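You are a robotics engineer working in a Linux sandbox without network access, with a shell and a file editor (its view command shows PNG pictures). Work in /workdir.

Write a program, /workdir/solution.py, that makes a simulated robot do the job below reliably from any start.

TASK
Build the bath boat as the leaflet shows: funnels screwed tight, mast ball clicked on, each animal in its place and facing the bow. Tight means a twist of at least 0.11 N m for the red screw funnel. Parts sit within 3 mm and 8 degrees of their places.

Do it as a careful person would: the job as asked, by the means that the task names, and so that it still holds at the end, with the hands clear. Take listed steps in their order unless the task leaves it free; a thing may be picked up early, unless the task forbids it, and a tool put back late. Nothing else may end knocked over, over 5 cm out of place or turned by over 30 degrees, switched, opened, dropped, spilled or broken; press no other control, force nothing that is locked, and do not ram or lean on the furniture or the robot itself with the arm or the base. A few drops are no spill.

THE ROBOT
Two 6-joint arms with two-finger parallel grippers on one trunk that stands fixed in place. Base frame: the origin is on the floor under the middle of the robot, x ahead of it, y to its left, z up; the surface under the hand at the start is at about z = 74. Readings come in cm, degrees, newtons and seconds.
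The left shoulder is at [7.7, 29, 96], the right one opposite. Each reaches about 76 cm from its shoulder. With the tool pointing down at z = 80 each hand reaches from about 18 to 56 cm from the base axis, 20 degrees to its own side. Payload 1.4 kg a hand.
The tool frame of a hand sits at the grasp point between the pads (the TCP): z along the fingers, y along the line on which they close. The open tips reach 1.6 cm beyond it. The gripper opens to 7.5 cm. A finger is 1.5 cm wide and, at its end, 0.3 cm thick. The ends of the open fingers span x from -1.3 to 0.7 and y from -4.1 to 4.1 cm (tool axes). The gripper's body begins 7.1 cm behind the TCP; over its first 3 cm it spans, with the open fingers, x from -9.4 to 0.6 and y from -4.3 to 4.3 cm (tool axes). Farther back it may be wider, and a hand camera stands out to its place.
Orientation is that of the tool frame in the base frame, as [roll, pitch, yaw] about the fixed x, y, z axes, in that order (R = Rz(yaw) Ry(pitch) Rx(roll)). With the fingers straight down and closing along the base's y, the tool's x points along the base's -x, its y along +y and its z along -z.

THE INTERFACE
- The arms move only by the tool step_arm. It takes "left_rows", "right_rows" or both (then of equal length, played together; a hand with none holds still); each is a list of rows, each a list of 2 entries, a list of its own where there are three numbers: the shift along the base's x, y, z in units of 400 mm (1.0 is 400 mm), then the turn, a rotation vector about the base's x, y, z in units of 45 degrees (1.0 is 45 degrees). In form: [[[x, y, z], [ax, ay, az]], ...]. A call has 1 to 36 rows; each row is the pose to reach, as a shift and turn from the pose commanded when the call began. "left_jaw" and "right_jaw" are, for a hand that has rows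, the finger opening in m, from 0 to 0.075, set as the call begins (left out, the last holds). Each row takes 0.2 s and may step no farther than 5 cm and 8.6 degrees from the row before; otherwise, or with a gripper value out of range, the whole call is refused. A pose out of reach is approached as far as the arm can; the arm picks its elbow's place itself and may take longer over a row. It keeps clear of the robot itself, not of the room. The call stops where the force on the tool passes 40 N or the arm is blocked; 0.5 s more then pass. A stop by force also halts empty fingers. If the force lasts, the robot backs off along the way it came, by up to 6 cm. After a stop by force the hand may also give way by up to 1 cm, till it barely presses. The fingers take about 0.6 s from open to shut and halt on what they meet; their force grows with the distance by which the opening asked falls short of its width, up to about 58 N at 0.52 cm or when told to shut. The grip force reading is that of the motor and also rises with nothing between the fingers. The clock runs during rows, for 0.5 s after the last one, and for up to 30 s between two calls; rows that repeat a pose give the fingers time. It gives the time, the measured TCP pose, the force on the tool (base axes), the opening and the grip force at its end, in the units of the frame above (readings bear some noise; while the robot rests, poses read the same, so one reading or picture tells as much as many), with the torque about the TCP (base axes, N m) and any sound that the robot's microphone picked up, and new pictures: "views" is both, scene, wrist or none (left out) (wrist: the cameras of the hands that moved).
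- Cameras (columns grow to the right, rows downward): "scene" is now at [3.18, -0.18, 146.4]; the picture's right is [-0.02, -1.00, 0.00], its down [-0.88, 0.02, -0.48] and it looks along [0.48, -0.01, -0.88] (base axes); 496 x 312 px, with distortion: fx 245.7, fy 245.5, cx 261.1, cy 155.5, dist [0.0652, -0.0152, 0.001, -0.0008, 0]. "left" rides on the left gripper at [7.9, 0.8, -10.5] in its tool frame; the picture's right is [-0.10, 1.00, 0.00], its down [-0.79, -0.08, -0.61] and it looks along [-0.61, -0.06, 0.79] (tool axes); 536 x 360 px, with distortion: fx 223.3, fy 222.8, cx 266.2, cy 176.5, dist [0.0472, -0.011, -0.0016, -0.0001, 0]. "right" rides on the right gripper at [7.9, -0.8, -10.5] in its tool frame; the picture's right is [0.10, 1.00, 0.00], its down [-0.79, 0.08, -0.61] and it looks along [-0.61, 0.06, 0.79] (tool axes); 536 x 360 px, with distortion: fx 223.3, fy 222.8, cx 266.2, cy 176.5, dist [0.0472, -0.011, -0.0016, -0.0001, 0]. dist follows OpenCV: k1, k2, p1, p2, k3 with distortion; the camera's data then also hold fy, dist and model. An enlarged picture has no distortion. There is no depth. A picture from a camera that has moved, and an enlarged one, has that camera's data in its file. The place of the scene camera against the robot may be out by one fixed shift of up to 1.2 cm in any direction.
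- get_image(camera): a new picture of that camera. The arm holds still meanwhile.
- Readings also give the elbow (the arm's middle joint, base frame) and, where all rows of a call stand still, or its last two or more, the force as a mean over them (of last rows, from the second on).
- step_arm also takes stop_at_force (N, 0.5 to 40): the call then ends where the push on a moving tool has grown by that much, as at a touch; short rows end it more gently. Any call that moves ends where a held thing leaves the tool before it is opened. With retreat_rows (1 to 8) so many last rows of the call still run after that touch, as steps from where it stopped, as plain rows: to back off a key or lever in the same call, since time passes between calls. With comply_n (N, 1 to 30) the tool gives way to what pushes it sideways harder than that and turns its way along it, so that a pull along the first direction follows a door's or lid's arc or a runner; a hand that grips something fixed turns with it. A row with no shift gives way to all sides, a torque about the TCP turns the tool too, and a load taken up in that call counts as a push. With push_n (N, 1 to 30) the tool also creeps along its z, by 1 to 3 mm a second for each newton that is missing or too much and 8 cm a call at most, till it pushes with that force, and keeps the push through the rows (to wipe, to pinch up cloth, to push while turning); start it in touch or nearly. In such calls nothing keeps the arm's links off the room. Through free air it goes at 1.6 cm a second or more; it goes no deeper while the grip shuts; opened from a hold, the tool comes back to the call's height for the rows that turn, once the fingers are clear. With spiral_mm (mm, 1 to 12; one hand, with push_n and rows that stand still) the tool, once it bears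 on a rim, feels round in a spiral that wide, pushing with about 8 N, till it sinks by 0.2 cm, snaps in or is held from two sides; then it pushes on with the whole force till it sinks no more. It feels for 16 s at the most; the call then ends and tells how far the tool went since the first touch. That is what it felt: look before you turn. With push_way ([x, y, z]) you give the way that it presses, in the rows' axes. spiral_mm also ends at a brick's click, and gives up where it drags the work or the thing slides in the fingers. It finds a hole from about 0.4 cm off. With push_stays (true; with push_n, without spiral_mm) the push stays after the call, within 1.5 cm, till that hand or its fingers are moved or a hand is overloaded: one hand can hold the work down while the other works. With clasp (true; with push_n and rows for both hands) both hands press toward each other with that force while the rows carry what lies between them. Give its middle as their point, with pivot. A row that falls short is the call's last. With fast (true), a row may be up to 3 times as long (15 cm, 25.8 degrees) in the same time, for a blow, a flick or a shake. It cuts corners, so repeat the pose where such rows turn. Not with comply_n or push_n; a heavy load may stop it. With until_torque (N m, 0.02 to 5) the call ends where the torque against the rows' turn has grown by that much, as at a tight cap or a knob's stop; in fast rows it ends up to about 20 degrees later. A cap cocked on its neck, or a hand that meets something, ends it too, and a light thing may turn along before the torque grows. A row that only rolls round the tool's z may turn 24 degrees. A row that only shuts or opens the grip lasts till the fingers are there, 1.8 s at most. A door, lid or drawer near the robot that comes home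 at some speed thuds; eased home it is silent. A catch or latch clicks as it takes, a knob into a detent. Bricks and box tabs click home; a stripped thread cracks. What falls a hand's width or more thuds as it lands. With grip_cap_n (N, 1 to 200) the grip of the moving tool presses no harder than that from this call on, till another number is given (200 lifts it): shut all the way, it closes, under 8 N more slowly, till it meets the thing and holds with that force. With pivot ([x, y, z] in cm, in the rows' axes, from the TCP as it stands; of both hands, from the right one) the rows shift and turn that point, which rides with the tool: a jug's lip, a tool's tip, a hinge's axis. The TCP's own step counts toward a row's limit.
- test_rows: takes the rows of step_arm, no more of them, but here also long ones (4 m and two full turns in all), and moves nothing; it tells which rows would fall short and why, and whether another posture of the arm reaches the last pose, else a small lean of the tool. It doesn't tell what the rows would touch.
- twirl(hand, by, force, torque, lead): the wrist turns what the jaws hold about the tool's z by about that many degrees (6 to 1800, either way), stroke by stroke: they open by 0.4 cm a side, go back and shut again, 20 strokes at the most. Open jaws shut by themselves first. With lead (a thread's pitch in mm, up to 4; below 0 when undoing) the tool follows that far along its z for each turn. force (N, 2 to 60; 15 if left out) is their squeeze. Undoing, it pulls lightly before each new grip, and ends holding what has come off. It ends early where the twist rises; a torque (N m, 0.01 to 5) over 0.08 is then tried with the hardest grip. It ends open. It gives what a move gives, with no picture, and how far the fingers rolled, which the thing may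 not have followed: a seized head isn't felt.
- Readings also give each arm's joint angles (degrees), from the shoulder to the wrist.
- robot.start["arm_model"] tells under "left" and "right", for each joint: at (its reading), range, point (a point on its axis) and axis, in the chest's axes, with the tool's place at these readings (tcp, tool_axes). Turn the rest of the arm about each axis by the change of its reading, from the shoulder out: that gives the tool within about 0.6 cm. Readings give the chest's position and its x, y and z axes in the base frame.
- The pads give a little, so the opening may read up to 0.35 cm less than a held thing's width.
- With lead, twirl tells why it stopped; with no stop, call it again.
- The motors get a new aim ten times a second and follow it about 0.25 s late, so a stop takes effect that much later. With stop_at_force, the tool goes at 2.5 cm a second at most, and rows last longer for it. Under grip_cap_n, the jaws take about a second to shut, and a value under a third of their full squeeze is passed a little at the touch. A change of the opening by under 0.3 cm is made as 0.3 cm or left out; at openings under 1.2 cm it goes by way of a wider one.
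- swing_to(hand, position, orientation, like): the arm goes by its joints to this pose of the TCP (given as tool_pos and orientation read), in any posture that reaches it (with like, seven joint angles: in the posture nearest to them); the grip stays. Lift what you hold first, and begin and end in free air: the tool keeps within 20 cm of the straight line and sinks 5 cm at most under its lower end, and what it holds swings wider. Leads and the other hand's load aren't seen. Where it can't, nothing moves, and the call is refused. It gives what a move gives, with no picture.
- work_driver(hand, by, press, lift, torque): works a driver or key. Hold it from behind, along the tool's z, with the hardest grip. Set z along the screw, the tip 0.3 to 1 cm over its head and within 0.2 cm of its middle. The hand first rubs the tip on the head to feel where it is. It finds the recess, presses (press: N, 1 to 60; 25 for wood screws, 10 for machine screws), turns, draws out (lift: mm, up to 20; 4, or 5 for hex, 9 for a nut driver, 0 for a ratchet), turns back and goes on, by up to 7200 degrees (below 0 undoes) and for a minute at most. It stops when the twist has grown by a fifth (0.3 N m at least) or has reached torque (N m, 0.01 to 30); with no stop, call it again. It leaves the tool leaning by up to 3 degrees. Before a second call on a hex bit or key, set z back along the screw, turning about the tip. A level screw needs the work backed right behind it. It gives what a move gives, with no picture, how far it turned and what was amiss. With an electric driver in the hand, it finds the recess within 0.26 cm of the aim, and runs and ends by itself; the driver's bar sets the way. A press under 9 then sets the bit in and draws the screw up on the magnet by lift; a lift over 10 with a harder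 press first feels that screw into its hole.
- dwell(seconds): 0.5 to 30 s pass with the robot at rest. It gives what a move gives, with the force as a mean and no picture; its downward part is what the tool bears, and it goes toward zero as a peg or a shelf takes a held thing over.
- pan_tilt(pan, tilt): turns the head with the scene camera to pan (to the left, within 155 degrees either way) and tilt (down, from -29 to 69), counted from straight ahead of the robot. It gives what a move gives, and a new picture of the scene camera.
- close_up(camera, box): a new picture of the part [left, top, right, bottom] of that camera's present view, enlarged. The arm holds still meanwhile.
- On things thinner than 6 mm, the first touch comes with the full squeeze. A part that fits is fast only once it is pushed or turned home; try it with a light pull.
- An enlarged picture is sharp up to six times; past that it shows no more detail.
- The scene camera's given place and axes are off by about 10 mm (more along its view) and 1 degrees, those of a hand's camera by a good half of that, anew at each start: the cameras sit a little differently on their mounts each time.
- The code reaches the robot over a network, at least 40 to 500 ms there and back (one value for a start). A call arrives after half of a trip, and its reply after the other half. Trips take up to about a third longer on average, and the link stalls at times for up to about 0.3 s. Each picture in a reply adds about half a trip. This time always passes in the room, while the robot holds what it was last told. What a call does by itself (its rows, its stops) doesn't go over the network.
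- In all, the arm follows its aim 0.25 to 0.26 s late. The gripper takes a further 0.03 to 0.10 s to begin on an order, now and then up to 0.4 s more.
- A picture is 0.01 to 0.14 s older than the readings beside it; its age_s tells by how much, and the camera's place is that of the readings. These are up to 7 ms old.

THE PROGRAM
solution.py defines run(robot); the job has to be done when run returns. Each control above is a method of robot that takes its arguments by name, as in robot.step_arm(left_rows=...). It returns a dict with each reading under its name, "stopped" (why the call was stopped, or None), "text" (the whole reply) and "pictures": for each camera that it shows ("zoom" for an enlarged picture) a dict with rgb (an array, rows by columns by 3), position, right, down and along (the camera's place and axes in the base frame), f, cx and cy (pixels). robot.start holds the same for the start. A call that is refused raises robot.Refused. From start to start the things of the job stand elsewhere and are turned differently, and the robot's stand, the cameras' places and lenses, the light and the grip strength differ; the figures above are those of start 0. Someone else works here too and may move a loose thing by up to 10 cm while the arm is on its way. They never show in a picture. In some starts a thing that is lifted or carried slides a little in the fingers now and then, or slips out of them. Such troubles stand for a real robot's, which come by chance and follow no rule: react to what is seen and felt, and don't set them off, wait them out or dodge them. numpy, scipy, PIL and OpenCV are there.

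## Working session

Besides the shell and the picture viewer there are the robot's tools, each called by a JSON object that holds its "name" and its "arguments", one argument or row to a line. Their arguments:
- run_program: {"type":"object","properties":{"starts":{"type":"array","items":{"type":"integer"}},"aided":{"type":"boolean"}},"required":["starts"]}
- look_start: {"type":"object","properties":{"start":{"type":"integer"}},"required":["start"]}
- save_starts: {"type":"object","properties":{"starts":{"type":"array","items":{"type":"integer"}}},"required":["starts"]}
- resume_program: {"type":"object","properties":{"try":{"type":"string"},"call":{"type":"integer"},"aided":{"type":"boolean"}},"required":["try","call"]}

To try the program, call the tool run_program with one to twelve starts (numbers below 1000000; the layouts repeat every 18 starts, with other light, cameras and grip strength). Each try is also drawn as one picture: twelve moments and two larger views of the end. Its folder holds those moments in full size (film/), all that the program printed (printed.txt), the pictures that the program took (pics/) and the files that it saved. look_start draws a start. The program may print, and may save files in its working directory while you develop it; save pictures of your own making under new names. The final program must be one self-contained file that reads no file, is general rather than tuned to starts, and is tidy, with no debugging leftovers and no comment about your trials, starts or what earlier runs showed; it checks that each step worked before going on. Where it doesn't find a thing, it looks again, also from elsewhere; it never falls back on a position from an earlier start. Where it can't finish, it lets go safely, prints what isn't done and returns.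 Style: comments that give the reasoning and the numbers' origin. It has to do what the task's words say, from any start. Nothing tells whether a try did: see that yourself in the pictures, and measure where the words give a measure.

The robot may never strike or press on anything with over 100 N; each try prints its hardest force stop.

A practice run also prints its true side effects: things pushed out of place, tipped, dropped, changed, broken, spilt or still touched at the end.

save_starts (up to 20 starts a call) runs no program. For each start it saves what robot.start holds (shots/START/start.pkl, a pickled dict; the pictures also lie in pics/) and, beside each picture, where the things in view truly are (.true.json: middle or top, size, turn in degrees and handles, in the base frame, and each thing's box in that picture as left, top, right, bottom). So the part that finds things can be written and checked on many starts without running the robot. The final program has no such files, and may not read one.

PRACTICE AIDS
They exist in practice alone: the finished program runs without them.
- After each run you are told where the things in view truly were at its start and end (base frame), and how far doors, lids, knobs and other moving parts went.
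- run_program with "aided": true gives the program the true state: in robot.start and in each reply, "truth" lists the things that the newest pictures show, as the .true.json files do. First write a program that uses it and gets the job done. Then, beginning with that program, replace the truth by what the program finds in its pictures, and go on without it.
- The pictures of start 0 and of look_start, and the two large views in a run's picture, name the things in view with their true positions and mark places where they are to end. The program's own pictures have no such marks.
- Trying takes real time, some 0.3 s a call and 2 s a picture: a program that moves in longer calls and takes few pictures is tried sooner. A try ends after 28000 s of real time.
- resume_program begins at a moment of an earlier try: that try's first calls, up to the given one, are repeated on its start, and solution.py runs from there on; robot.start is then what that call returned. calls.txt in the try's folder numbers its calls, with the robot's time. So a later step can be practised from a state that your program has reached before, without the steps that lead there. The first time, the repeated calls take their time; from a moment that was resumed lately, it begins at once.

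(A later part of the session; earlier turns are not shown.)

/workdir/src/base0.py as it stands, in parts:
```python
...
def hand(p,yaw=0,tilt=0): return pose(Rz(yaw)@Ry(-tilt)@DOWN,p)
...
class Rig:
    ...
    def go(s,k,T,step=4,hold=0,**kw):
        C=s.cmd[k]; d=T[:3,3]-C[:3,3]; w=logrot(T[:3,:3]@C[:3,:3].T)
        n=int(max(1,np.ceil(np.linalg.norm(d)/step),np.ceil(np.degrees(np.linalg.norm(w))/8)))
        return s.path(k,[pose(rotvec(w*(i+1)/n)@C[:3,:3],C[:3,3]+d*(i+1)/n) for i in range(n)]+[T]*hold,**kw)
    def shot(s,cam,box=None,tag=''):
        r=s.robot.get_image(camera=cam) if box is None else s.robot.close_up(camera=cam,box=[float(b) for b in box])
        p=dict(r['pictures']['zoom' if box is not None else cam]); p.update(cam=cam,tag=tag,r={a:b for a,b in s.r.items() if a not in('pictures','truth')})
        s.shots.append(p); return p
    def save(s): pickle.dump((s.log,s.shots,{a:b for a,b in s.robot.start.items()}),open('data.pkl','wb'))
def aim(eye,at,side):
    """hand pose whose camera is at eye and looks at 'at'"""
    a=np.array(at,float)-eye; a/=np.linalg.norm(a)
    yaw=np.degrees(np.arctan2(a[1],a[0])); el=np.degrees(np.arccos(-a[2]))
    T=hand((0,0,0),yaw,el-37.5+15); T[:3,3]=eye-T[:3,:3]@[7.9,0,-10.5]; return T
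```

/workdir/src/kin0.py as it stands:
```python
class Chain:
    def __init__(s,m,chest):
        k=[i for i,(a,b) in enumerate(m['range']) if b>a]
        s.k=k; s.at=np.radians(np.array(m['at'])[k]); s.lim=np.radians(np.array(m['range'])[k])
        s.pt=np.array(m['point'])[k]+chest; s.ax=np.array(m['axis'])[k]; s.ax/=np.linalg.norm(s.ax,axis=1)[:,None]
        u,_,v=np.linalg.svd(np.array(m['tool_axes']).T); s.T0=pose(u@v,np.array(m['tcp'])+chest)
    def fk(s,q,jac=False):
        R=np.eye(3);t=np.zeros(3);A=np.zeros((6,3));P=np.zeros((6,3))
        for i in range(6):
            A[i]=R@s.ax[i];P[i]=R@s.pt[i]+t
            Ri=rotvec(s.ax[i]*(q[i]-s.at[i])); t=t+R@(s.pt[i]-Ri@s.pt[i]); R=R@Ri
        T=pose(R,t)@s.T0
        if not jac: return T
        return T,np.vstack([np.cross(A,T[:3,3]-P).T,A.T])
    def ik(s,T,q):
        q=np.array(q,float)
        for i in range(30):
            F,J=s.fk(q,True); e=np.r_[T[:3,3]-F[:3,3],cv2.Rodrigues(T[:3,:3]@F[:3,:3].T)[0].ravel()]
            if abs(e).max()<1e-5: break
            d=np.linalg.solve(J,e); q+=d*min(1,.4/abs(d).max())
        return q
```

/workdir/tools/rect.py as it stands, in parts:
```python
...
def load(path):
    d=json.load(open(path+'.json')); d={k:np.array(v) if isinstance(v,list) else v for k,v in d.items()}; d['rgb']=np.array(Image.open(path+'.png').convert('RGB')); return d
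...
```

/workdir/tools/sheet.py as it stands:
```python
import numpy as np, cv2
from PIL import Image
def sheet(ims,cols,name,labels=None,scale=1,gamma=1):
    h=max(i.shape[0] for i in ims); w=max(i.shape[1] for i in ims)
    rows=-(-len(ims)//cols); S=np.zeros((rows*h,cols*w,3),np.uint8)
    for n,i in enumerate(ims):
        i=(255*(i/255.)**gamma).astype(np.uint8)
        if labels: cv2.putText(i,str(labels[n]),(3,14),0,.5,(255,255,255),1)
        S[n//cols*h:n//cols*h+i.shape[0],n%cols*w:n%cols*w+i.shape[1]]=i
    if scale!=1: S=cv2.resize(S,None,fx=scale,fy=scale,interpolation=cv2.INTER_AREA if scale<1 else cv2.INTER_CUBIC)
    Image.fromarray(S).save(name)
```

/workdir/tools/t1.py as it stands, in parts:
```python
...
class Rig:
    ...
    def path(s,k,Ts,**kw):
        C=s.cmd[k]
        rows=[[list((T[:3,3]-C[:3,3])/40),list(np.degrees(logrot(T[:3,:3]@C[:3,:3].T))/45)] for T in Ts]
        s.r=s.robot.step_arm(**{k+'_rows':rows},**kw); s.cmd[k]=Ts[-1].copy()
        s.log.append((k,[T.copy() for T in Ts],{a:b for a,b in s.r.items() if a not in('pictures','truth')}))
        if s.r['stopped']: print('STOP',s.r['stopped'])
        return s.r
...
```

View /workdir/pics/a.png

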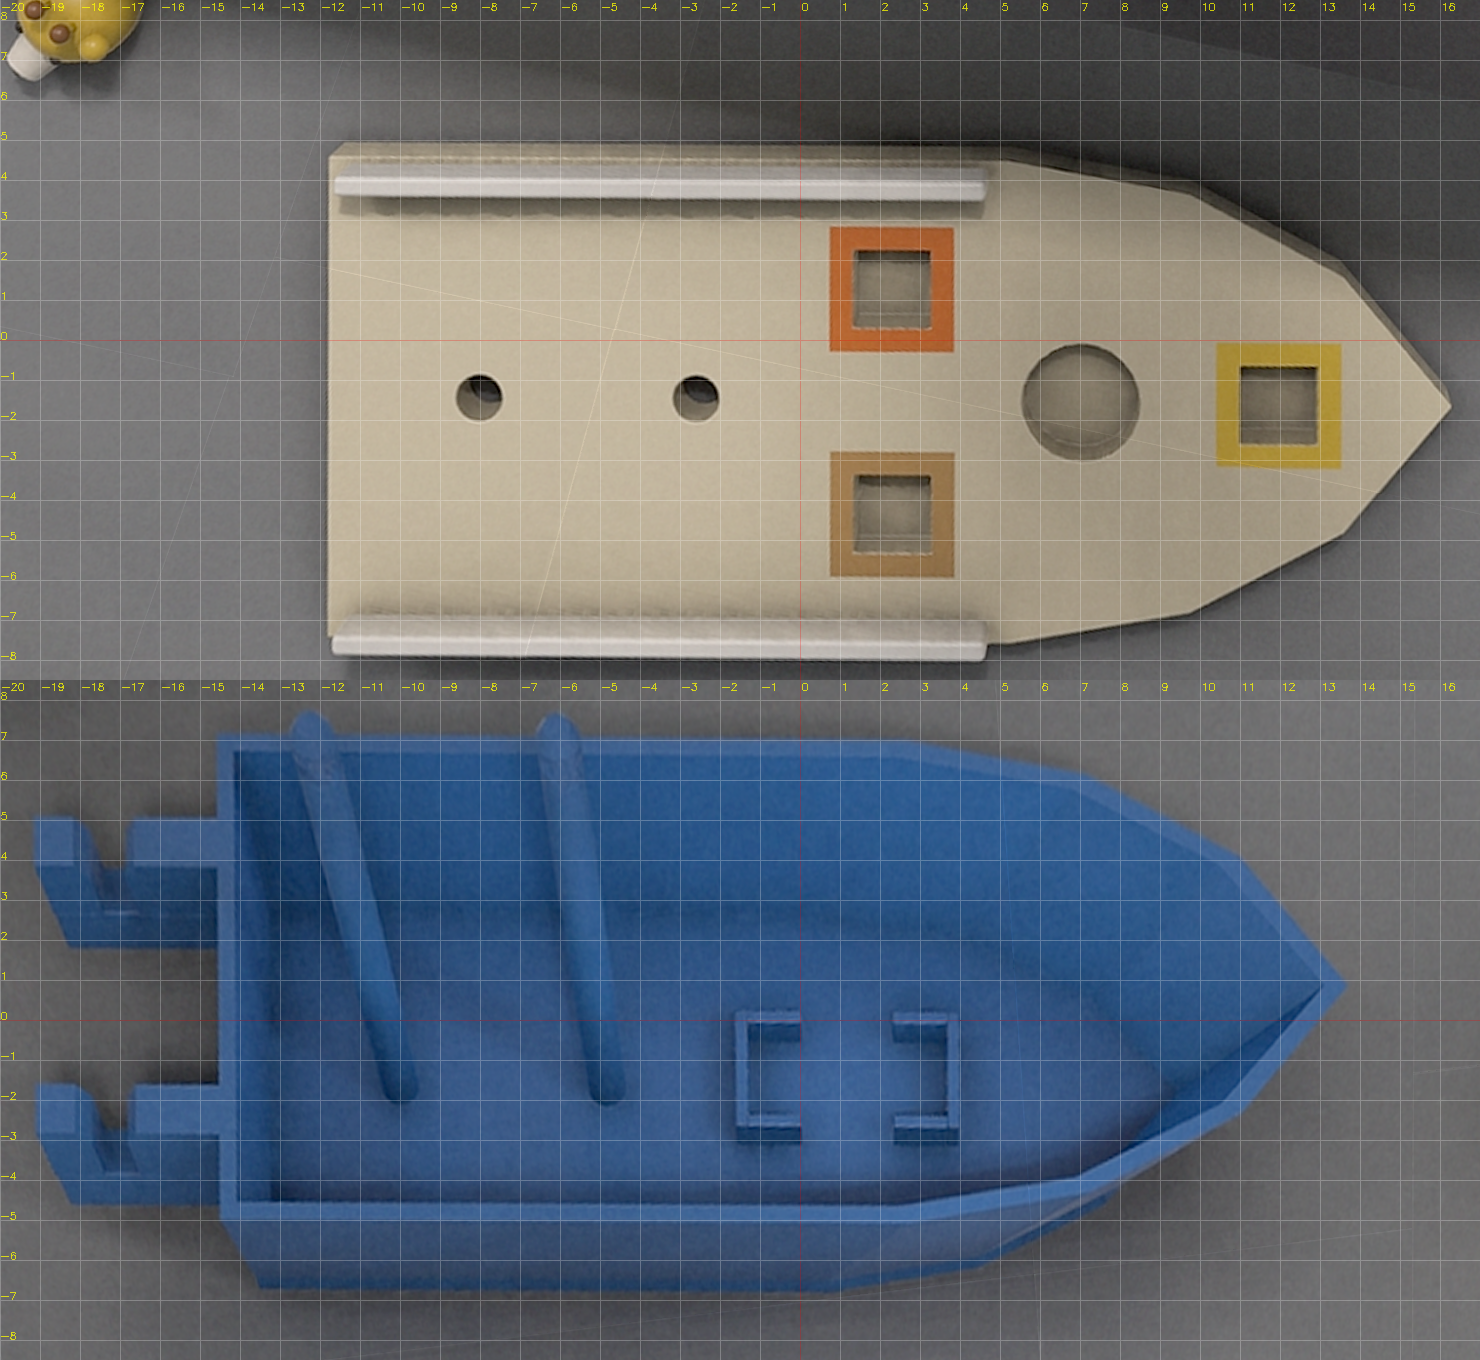

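```bash
cd /workdir; cat src/base0.py src/kin0.py - > solution.py <<'EOF'
import os,json,sys
def proj(p,X):
    d=np.array(X,float)-p['position']; return np.array([d@p['right']/(d@p['along'])*p['f']+p['cx'],d@p['down']/(d@p['along'])*p['f']+p['cy']])
def run(robot):
    sys.stdout=open('log.txt','w')
    n=int(os.getcwd().split('start')[-1]); th={}
    for c in ['scene','left','right']:
        for t in json.load(open(f'/workdir/shots/{n}/pics/000_{c}.true.json'))['things']: th[(t['name'],tuple(t['centre']))]=t
    th=list(th.values())
    g=Rig(robot); ch={k:Chain(robot.start['arm_model'][k],np.array([0,0,96.])) for k in('left','right')}
    sg={'left':1,'right':-1}
    def park(k): g.go(k,hand((26,42*sg[k],99),20*sg[k]))
    park('left');park('right')
    def ok(k,T):
        az=np.arctan2(T[1,3]-30*sg[k],T[0,3]-6)
        try: q=ch[k].ik(T,[-az*sg[k],.6,1.3,1.,1.57,0])
        except Exception: return False
        return abs(ch[k].fk(q)-T).max()<.01 and (q>ch[k].lim[:,0]+.06).all() and (q<ch[k].lim[:,1]-.06).all() and q[2]>.45 and np.hypot(T[0,3]-6,T[1,3]-30*sg[k])>16
    def eye(at,az,el,dist):
        a=np.array([np.sin(np.radians(el))*np.cos(np.radians(az)),np.sin(np.radians(el))*np.sin(np.radians(az)),-np.cos(np.radians(el))])
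        return aim(np.array(at)-a*dist,at,0)
    def view(k,T,at,zooms,tag):
        U=g.cmd[k].copy(); V=T.copy(); U[2,3]=max(U[2,3],92); V[2,3]=max(V[2,3],92)
        if T[2,3]<92: g.go(k,U); g.go(k,V)
        g.go(k,T,hold=1)
        for z in zooms:
            if z==1: g.shot(k,tag=tag); continue
            c=np.array([268,176-223*np.tan(np.radians(17))]); w=np.array([536,360])/z/2; cc=np.clip(c,w,np.array([536,360])-w)
            g.shot(k,[*(cc-w),*(cc+w)],tag=tag)
    rng=np.random.default_rng(n)
    r=robot.pan_tilt(pan=0,tilt=55); g.r=r; g.shot('scene',tag='scene')
    for t in th:
        p=g.shots[0]; c=proj(p,t['centre']); w=np.array([496,312])/(6 if t['size'][0]<20 else 3.6)/2
        c=np.clip(c,w,np.array([496,312])-w); g.shot('scene',[*(c-w),*(c+w)],tag=t['name'])
    deck=[t for t in th if 'deck' in t['name']][0]; hull=[t for t in th if 'hull' in t['name']][0]
    for k in('left','right'):
        c=0
        for i in range(400):
            t=deck if c%3 else hull
            at=np.array(t['centre'])+rng.normal(0,2,3)*[1,1,0]; at[2]=76
            T=eye(at,-45*sg[k]+rng.uniform(-100,100),rng.uniform(5,50),rng.uniform(27,36))
            if ok(k,T) and T[2,3]>90 and T[0,3]>20 and T[0,3]<55:
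                view(k,T,at,[1],'cal'); c+=1
                if c==14: break
        for t in th:
            if t['size'][0]>20 or t['centre'][1]*sg[k]<0: continue
            az=np.degrees(np.arctan2(t['centre'][1]-30*sg[k],t['centre'][0]-6)); c=0
            for i in range(100):
                T=eye(t['centre'],az+rng.uniform(-60,60),[rng.uniform(15,45),rng.uniform(50,65)][c],28 if 'mast' not in t['name'] else 34)
                if ok(k,T) and T[2,3]>84 and T[0,3]>20 and abs(T[1,3])>10:
                    view(k,T,t['centre'],[4.5 if max(t['size'])<8 else 3],t['name']); c+=1
                    if c==2: break
        U=g.cmd[k].copy(); U[2,3]=max(U[2,3],94); g.go(k,U)
        park(k)
    if n==2:
        g.go('left',hand((36,6,97),0))
        for yaw,T in [(0,hand((36,-14,101),90,50)),(-90,None),(-135,None),(45,None)]:
            g.go('left',hand((36,6,97),yaw))
            if T is not None: g.go('right',T)
            for j in (0.075,0.0):
                g.go('left',g.cmd['left'],hold=4,left_jaw=j); g.shot('right',tag=f'grip{yaw}'); g.shot('right',[134,90,402,270],tag=f'grip{yaw}')
        for j in (0.0,0.01,0.03,0.05,0.075):
            g.go('left',g.cmd['left'],hold=4,left_jaw=j); g.shot('left',tag='own'); g.shot('left',[134,110,402,290],tag='own')
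    pickle.dump(th,open('truth.pkl','wb'))
    g.save()
EOF
```

```text
(no output)
```

{"name": "run_program", "arguments": {
  "starts": [2,6,14]
}}

```text
start 2: the program ran to its end; ended at 249 s after 239 calls; force stops 0; side effects: none; picture: runs/006_start2/film.png
truly, at the start (base frame, cm): blue boat hull middle [51.8, -6.9, 80.1], turned -94.0 degrees; steel ballast bar middle [27.6, 24.1, 74.8], turned -97.0 degrees; cream boat deck middle [35.4, -5.9, 75.4], turned -82.0 degrees; white boat cabin middle [33.8, 32.5, 76.0], turned -16.0 degrees; green cabin roof middle [37.1, 21.5, 74.5], turned 35.0 degrees; brown boat mast middle [39.4, -37.2, 80.3], turned -83.0 degrees; striped lifebuoy middle [38.8, -43.4, 74.6], turned 113.0 degrees; striped lifebuoy middle [66.0, -27.5, 74.6], turned -107.0 degrees; yellow pennant middle [37.1, -31.1, 75.5], turned -140.0 degrees; giraffe body middle [45.5, -45.0, 77.4], turned -128.0 degrees; giraffe head middle [48.1, -57.9, 75.8], turned 165.0 degrees; lion body middle [48.4, -28.3, 76.3], turned 144.0 degrees; lion head middle [68.5, -35.1, 75.8], turned 3.0 degrees; fox body middle [51.2, -34.5, 76.3], turned 91.0 degrees; fox head middle [28.6, -41.1, 75.7], turned 52.0 degrees; red screw funnel middle [45.6, 14.1, 75.8], turned 12.0 degrees
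truly, at the end (base frame, cm): blue boat hull middle [51.8, -6.9, 80.1], turned -94.0 degrees; steel ballast bar middle [27.6, 24.1, 74.8], turned -97.0 degrees; red paddle wheel middle [54.2, 29.1, 76.1], turned -40.0 degrees; cream boat deck middle [35.4, -5.9, 75.4], turned -82.0 degrees; white boat cabin middle [33.8, 32.5, 76.0], turned -16.0 degrees; green cabin roof middle [37.1, 21.5, 74.5], turned 35.0 degrees; brown boat mast middle [39.4, -37.2, 80.3], turned -83.0 degrees; striped lifebuoy middle [38.8, -43.4, 74.6], turned 113.0 degrees; yellow pennant middle [37.1, -31.1, 75.5], turned -140.0 degrees; giraffe body middle [45.5, -45.0, 77.4], turned -128.0 degrees; giraffe head middle [48.1, -57.9, 75.8], turned 165.0 degrees; fox body middle [51.2, -34.5, 76.3], turned 91.0 degrees; fox head middle [28.6, -41.1, 75.7], turned 52.0 degrees; red screw funnel middle [45.6, 14.1, 75.8], turned 12.0 degrees; red screw funnel middle [46.2, 25.1, 75.8], turned -148.0 degrees; red mast ball middle [58.8, 16.4, 74.9], turned 163.0 degrees

start 6: the program ran to its end; ended at 136 s after 126 calls; force stops 0; side effects: none; picture: runs/006_start6/film.png
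truly, at the start (base frame, cm): blue boat hull middle [68.9, -3.7, 80.1], turned 5.0 degrees; steel ballast bar middle [45.8, 17.7, 74.8], turned 117.0 degrees; red paddle wheel middle [34.8, 21.2, 76.1], turned -168.0 degrees; cream boat deck middle [37.6, -1.2, 75.4], turned -87.0 degrees; white boat cabin middle [49.4, 32.9, 76.0], turned 6.0 degrees; green cabin roof middle [61.6, 25.9, 74.5], turned 60.0 degrees; brown boat mast middle [54.8, -41.4, 80.3], turned -116.0 degrees; striped lifebuoy middle [68.4, -39.7, 74.6], turned 166.0 degrees; striped lifebuoy middle [43.0, -26.0, 74.6], turned 90.0 degrees; yellow pennant middle [43.8, -33.3, 75.5], turned 24.0 degrees; giraffe body middle [50.0, -52.6, 77.4], turned -162.0 degrees; giraffe head middle [36.3, -28.2, 75.8], turned 119.0 degrees; lion body middle [56.4, -27.6, 76.3], turned 6.0 degrees; lion head middle [56.9, -48.6, 75.8], turned -34.0 degrees; fox body middle [76.3, -27.2, 76.3], turned -169.0 degrees; fox head middle [67.7, -23.6, 75.7], turned -79.0 degrees
truly, at the end (base frame, cm): blue boat hull middle [68.9, -3.7, 80.1], turned 5.0 degrees; steel ballast bar middle [45.8, 17.7, 74.8], turned 117.0 degrees; red paddle wheel middle [34.8, 21.2, 76.1], turned -168.0 degrees; cream boat deck middle [37.6, -1.2, 75.4], turned -87.0 degrees; white boat cabin middle [49.4, 32.9, 76.0], turned 6.0 degrees; green cabin roof middle [61.6, 25.9, 74.5], turned 60.0 degrees; brown boat mast middle [54.8, -41.4, 80.3], turned -116.0 degrees; striped lifebuoy middle [68.4, -39.7, 74.6], turned 166.0 degrees; striped lifebuoy middle [43.0, -26.0, 74.6], turned 90.0 degrees; yellow pennant middle [43.8, -33.3, 75.5], turned 24.0 degrees; giraffe body middle [50.0, -52.6, 77.4], turned -162.0 degrees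; giraffe head middle [36.3, -28.2, 75.8], turned 119.0 degrees; lion body middle [56.4, -27.6, 76.3], turned 6.0 degrees; lion head middle [56.9, -48.6, 75.8], turned -34.0 degrees; fox body middle [76.3, -27.2, 76.3], turned -169.0 degrees; fox head middle [67.7, -23.6, 75.7], turned -79.0 degrees

start 14: the program ran to its end; ended at 236 s after 212 calls; force stops 0; side effects: none; picture: runs/006_start14/film.png
truly, at the start (base frame, cm): blue boat hull middle [58.7, 4.9, 80.1], turned -94.0 degrees; steel ballast bar middle [48.9, 37.7, 74.8], turned -88.0 degrees; red paddle wheel middle [40.1, 35.6, 76.1], turned 144.0 degrees; cream boat deck middle [42.8, 6.1, 75.4], turned -88.0 degrees; white boat cabin middle [68.8, 29.4, 76.0], turned -144.0 degrees; green cabin roof middle [40.2, 51.0, 74.5], turned 28.0 degrees; brown boat mast middle [38.8, -20.3, 80.3], turned -110.0 degrees; striped lifebuoy middle [31.8, -19.2, 74.6], turned 2.0 degrees; striped lifebuoy middle [54.1, -17.6, 74.6], turned 82.0 degrees; yellow pennant middle [36.4, -28.7, 75.5], turned 57.0 degrees; giraffe body middle [56.0, -42.3, 77.4], turned 51.0 degrees; giraffe head middle [56.8, -26.0, 75.8], turned 102.0 degrees; lion body middle [45.2, -18.4, 76.3], turned -163.0 degrees; lion head middle [34.1, -12.4, 75.8], turned 17.0 degrees; fox body middle [51.7, -34.6, 76.3], turned -98.0 degrees; fox head middle [61.7, -33.2, 75.7], turned -124.0 degrees
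truly, at the end (base frame, cm): blue boat hull middle [58.7, 4.9, 80.1], turned -94.0 degrees; steel ballast bar middle [48.9, 37.7, 74.8], turned -88.0 degrees; red paddle wheel middle [40.1, 35.6, 76.1], turned 144.0 degrees; cream boat deck middle [42.8, 6.1, 75.4], turned -88.0 degrees; white boat cabin middle [68.8, 29.4, 76.0], turned -144.0 degrees; green cabin roof middle [40.2, 51.0, 74.5], turned 28.0 degrees; brown boat mast middle [38.8, -20.3, 80.3], turned -110.0 degrees; striped lifebuoy middle [31.8, -19.2, 74.6], turned 2.0 degrees; striped lifebuoy middle [54.1, -17.6, 74.6], turned 82.0 degrees; yellow pennant middle [36.4, -28.7, 75.5], turned 57.0 degrees; giraffe body middle [56.0, -42.3, 77.4], turned 51.0 degrees; giraffe head middle [56.8, -26.0, 75.8], turned 102.0 degrees; lion body middle [45.2, -18.4, 76.3], turned -163.0 degrees; lion head middle [34.1, -12.4, 75.8], turned 17.0 degrees; fox body middle [51.7, -34.6, 76.3], turned -98.0 degrees; fox head middle [61.7, -33.2, 75.7], turned -124.0 degrees
```

```bash
cd /workdir; cat > tools/t2.py <<'EOF'
import pickle,sys; sys.path.insert(0,'tools')
from sheet import *
log,shots,st=pickle.load(open('runs/006_start2/data.pkl','rb'))
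z=[(i,s) for i,s in enumerate(shots) if s['tag'].startswith('grip') and s['f']<230]+[(i,s) for i,s in enumerate(shots) if s['tag']=='own' and s['f']>230][:4]
sheet([s['rgb'] for i,s in z],3,f'pics/a.png',[f"{i} {s['tag']}" for i,s in z],gamma=.6)
z=[]
for n in (2,6,14):
    log,shots,st=pickle.load(open(f'runs/006_start{n}/data.pkl','rb'))
    z+=[(n,i,s) for i,s in enumerate(shots) if s['cam']!='scene' and ('head' in s['tag'] or 'wheel' in s['tag'] or 'cabin' in s['tag'])]
print([(n,i,s['tag']) for n,i,s in z])
sheet([s['rgb'][10:290,128:408] for n,i,s in z],6,f'pics/b0.png',[f"{n}.{i} {s['tag']}" for n,i,s in z],gamma=.7)
EOF
python3 tools/t2.py
```

```text
[(2, 33, 'white boat cabin'), (2, 34, 'white boat cabin'), (2, 35, 'green cabin roof'), (2, 36, 'green cabin roof'), (2, 63, 'giraffe head'), (2, 64, 'giraffe head'), (2, 69, 'fox head'), (2, 70, 'fox head'), (6, 19, 'red paddle wheel'), (6, 20, 'red paddle wheel'), (6, 21, 'white boat cabin'), (6, 22, 'white boat cabin'), (6, 23, 'green cabin roof'), (6, 24, 'green cabin roof'), (6, 36, 'giraffe head'), (6, 37, 'giraffe head'), (6, 40, 'lion head'), (6, 41, 'lion head'), (6, 42, 'fox head'), (6, 43, 'fox head'), (14, 33, 'red paddle wheel'), (14, 34, 'red paddle wheel'), (14, 35, 'white boat cabin'), (14, 36, 'white boat cabin'), (14, 37, 'green cabin roof'), (14, 38, 'green cabin roof'), (14, 63, 'giraffe head'), (14, 64, 'giraffe head'), (14, 67, 'lion head'), (14, 68, 'lion head'), (14, 71, 'fox head'), (14, 72, 'fox head')]
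```

View /workdir/pics/a.png

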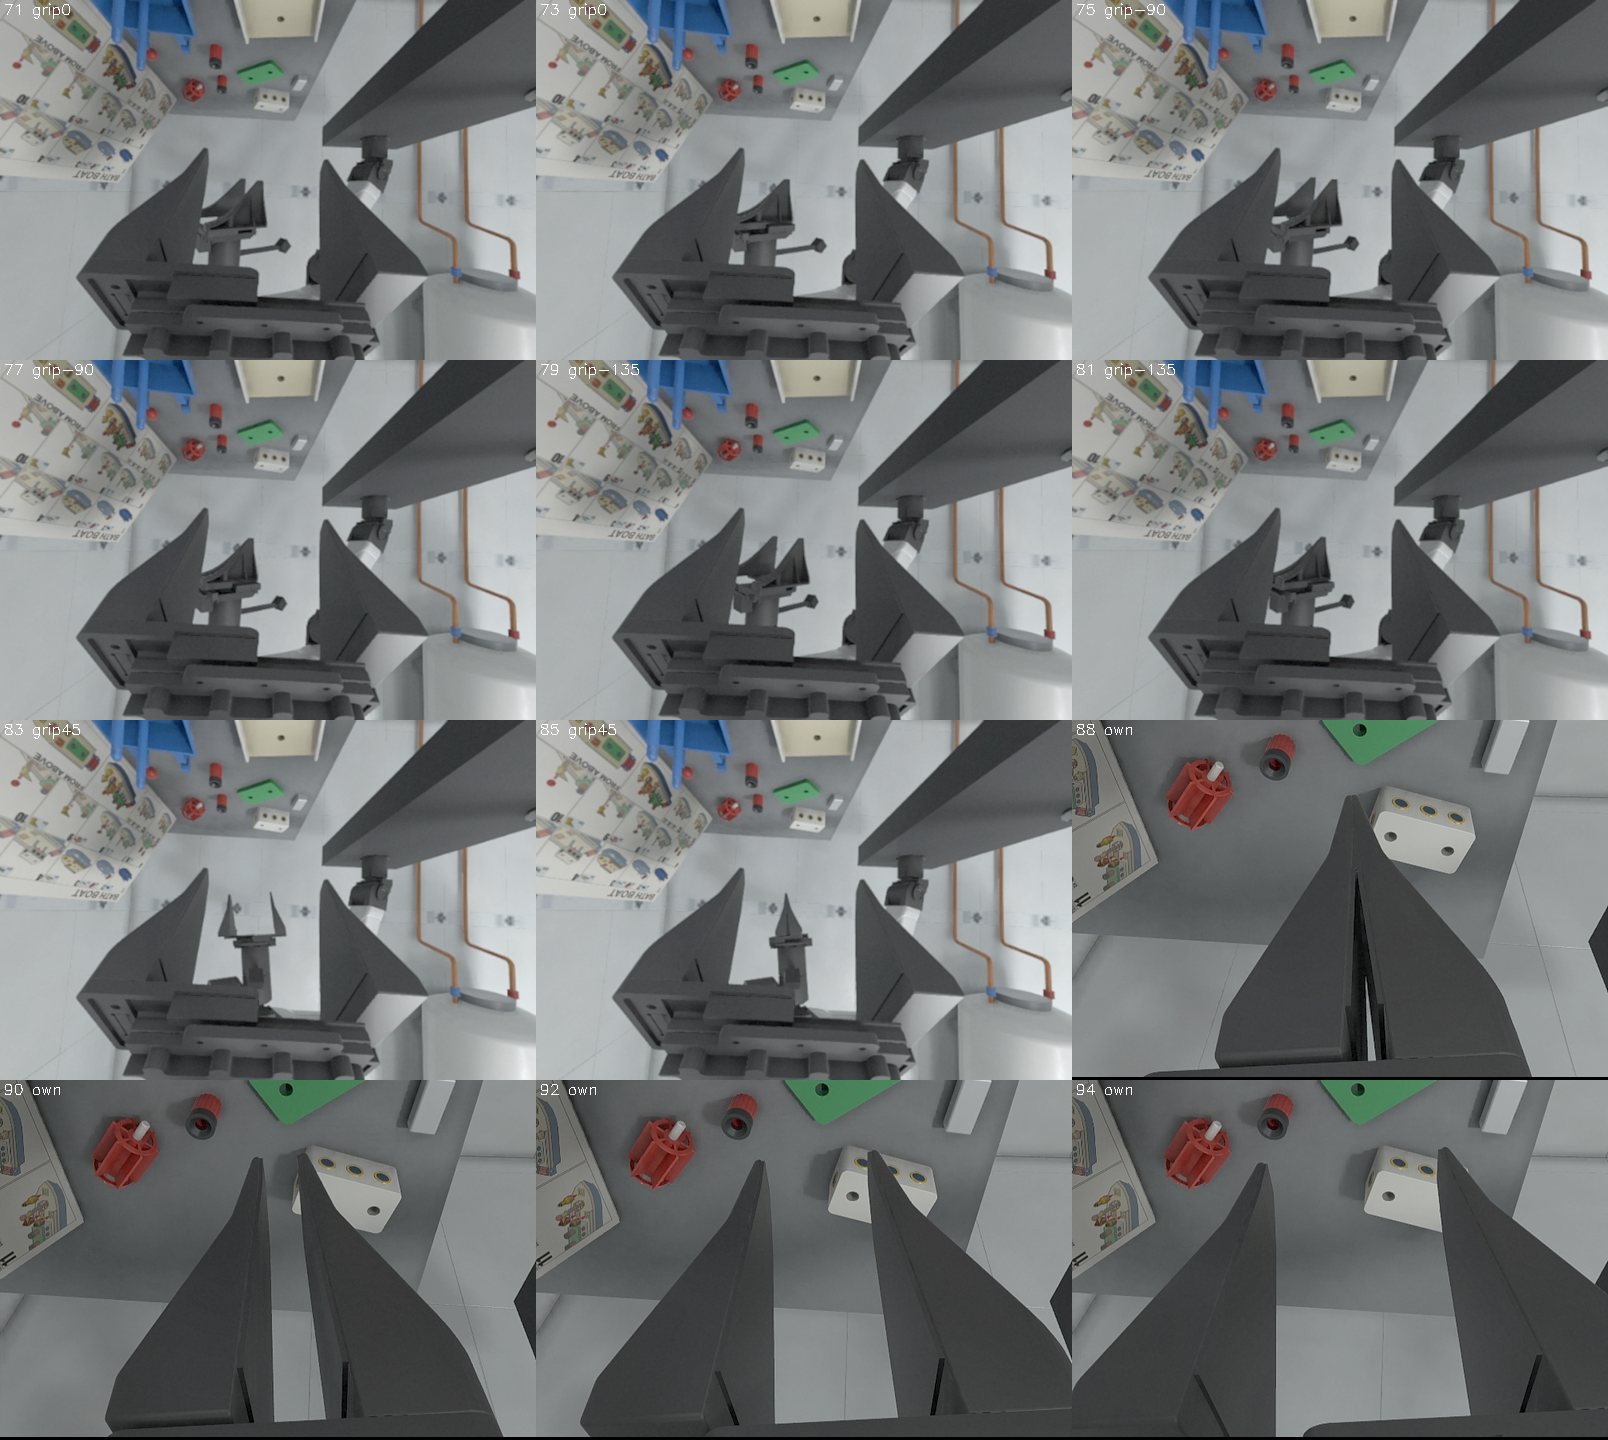

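View /workdir/pics/b0.png

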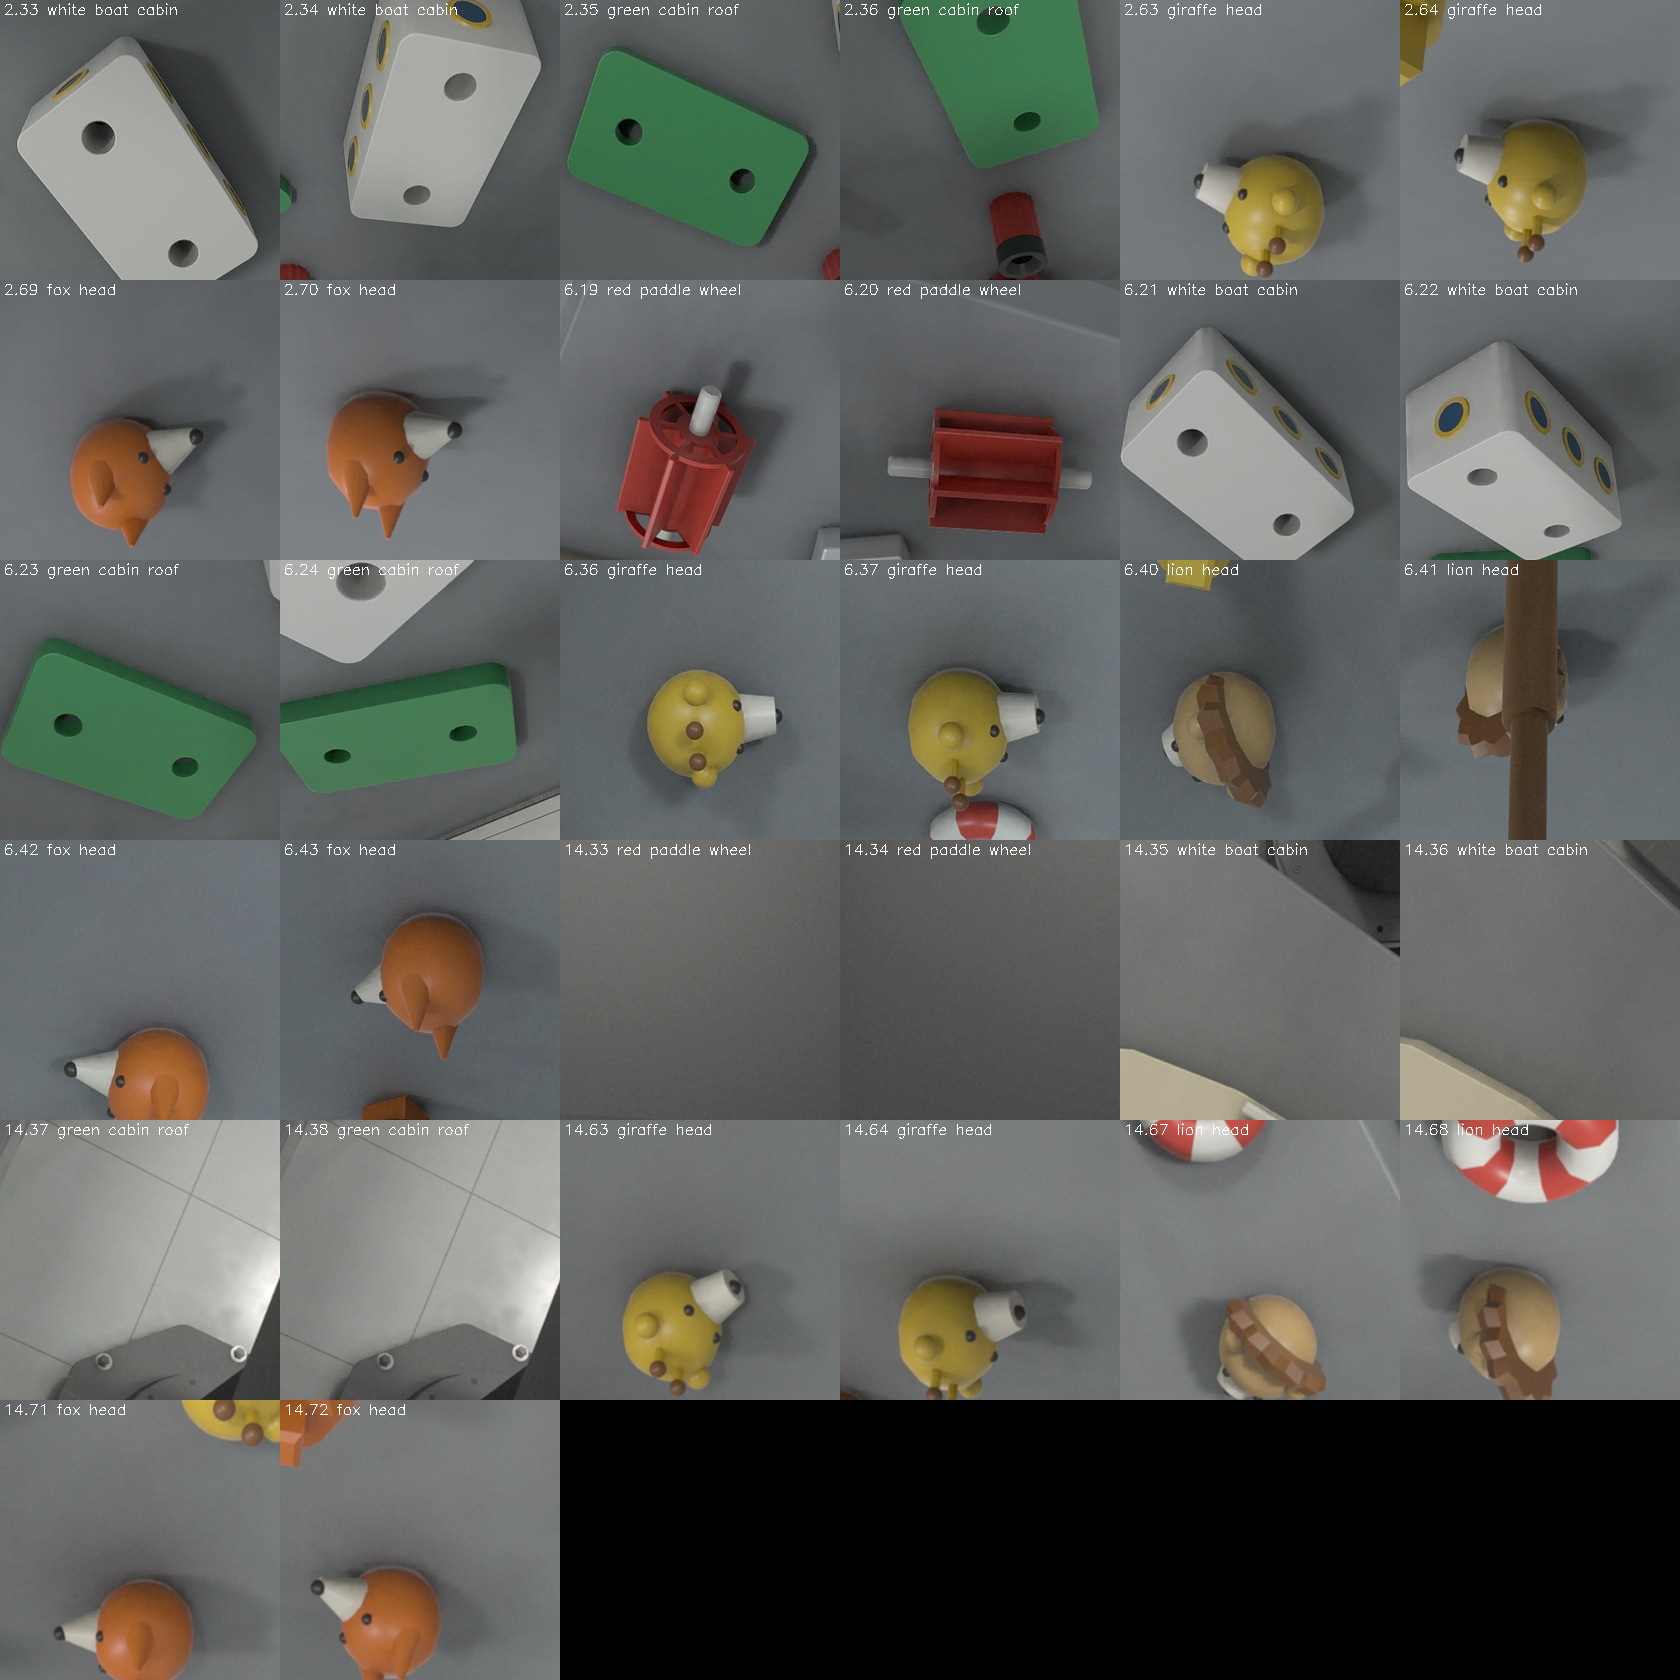

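```bash
cd /workdir; cat src/base0.py src/kin0.py - > tools/t1.py <<'EOF'
np.set_printoptions(precision=1,suppress=True,linewidth=170)
import sys; sys.path.insert(0,'tools')
from sheet import *
ims=[]
for n in (2,6,14):
    log,shots,st=pickle.load(open(f'runs/006_start{n}/data.pkl','rb'))
    seen=0
    for i,(k,Ts,r) in enumerate(log):
        ex=[l for l in r['text'].split('\n') if not l.startswith(('t:','left_','right_','chest','head','left joints','right joints'))]
        if ex and seen<3: seen+=1; print(n,i,k,Ts[-1][:3,3],r[k+'_tool_pos'],r[k+'_joint angles'],ex,[a for a in r if a not in st])
    ims+=[s['rgb'] for s in shots if s['cam']=='scene' and 'white' in s['tag']]
sheet(ims,3,'pics/a.png',gamma=.7,scale=.7)
print(st['arm_model']['left']['range'])
EOF
python3 tools/t1.py
```

```text
2 34 left [24.1 29.  92. ] [25.77, 30.08, 92.07] [3.7, -28.9, 0.0, 140.2, 45.4, 96.8, 8.0] ["left hand out of reach, approached as far as the arm can: row 8 (row 8: the arm would meet the robot's body; short by 0.9 cm and 7.0 degrees)"] ['left hand out of reach, approached as far as the arm can', "left joints allow a turn about the tool's z of"]
2 35 left [24.1 29.  87.7] [25.76, 30.07, 92.06] [3.7, -28.9, 0.0, 140.2, 45.4, 96.8, 8.0] ["left hand out of reach, approached as far as the arm can: row 1 (row 1: the arm would meet the robot's body; short by 2.3 cm and 0.0 degrees)"] ['left hand out of reach, approached as far as the arm can', "left joints allow a turn about the tool's z of"]
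2 49 left [26. 42. 99.] [31.04, 38.79, 101.67] [-18.5, 10.1, 0.0, 85.4, 87.5, 83.7, -30.4] ['left hand out of reach, approached as far as the arm can: row 9 (row 9: joint 4 at its end (1 is at the shoulder); short by 0.9 cm and 3.0 degrees)'] ['left hand out of reach, approached as far as the arm can', "left joints allow a turn about the tool's z of"]
14 10 left [36.6  1.5 92. ] [42.71, 10.81, 91.74] [29.1, 34.5, 0.0, 72.7, 79.3, 80.5, -117.3] ['left hand out of reach, approached as far as the arm can: row 3 (row 3: joint 6 at its end (1 is at the shoulder); short by 0.2 cm and 6.0 degrees)'] ['left hand out of reach, approached as far as the arm can', "left joints allow a turn about the tool's z of"]
14 12 left [54.  15.5 92.9] [42.72, 10.8, 91.74] [29.1, 34.5, 0.0, 72.6, 79.3, 80.5, -117.2] ['left hand out of reach, approached as far as the arm can: row 1 (row 1: joint 6 at its end (1 is at the shoulder); short by 1.5 cm and 7.0 degrees)'] ['left hand out of reach, approached as far as the arm can', "left joints allow a turn about the tool's z of"]
14 14 left [45.8 18.8 92. ] [42.64, 10.69, 91.77] [29.3, 34.5, 0.0, 72.6, 79.3, 80.5, -117.2] ['left hand out of reach, approached as far as the arm can: row 1 (row 1: joint 6 at its end (1 is at the shoulder); short by 1.4 cm and 8.0 degrees)'] ['left hand out of reach, approached as far as the arm can', "left joints allow a turn about the tool's z of"]
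[[-148.0, 173.0], [-88.0, 118.0], [0.0, 0.0], [2.0, 175.0], [-88.0, 88.0], [2.0, 178.0], [-118.0, 118.0]]
```

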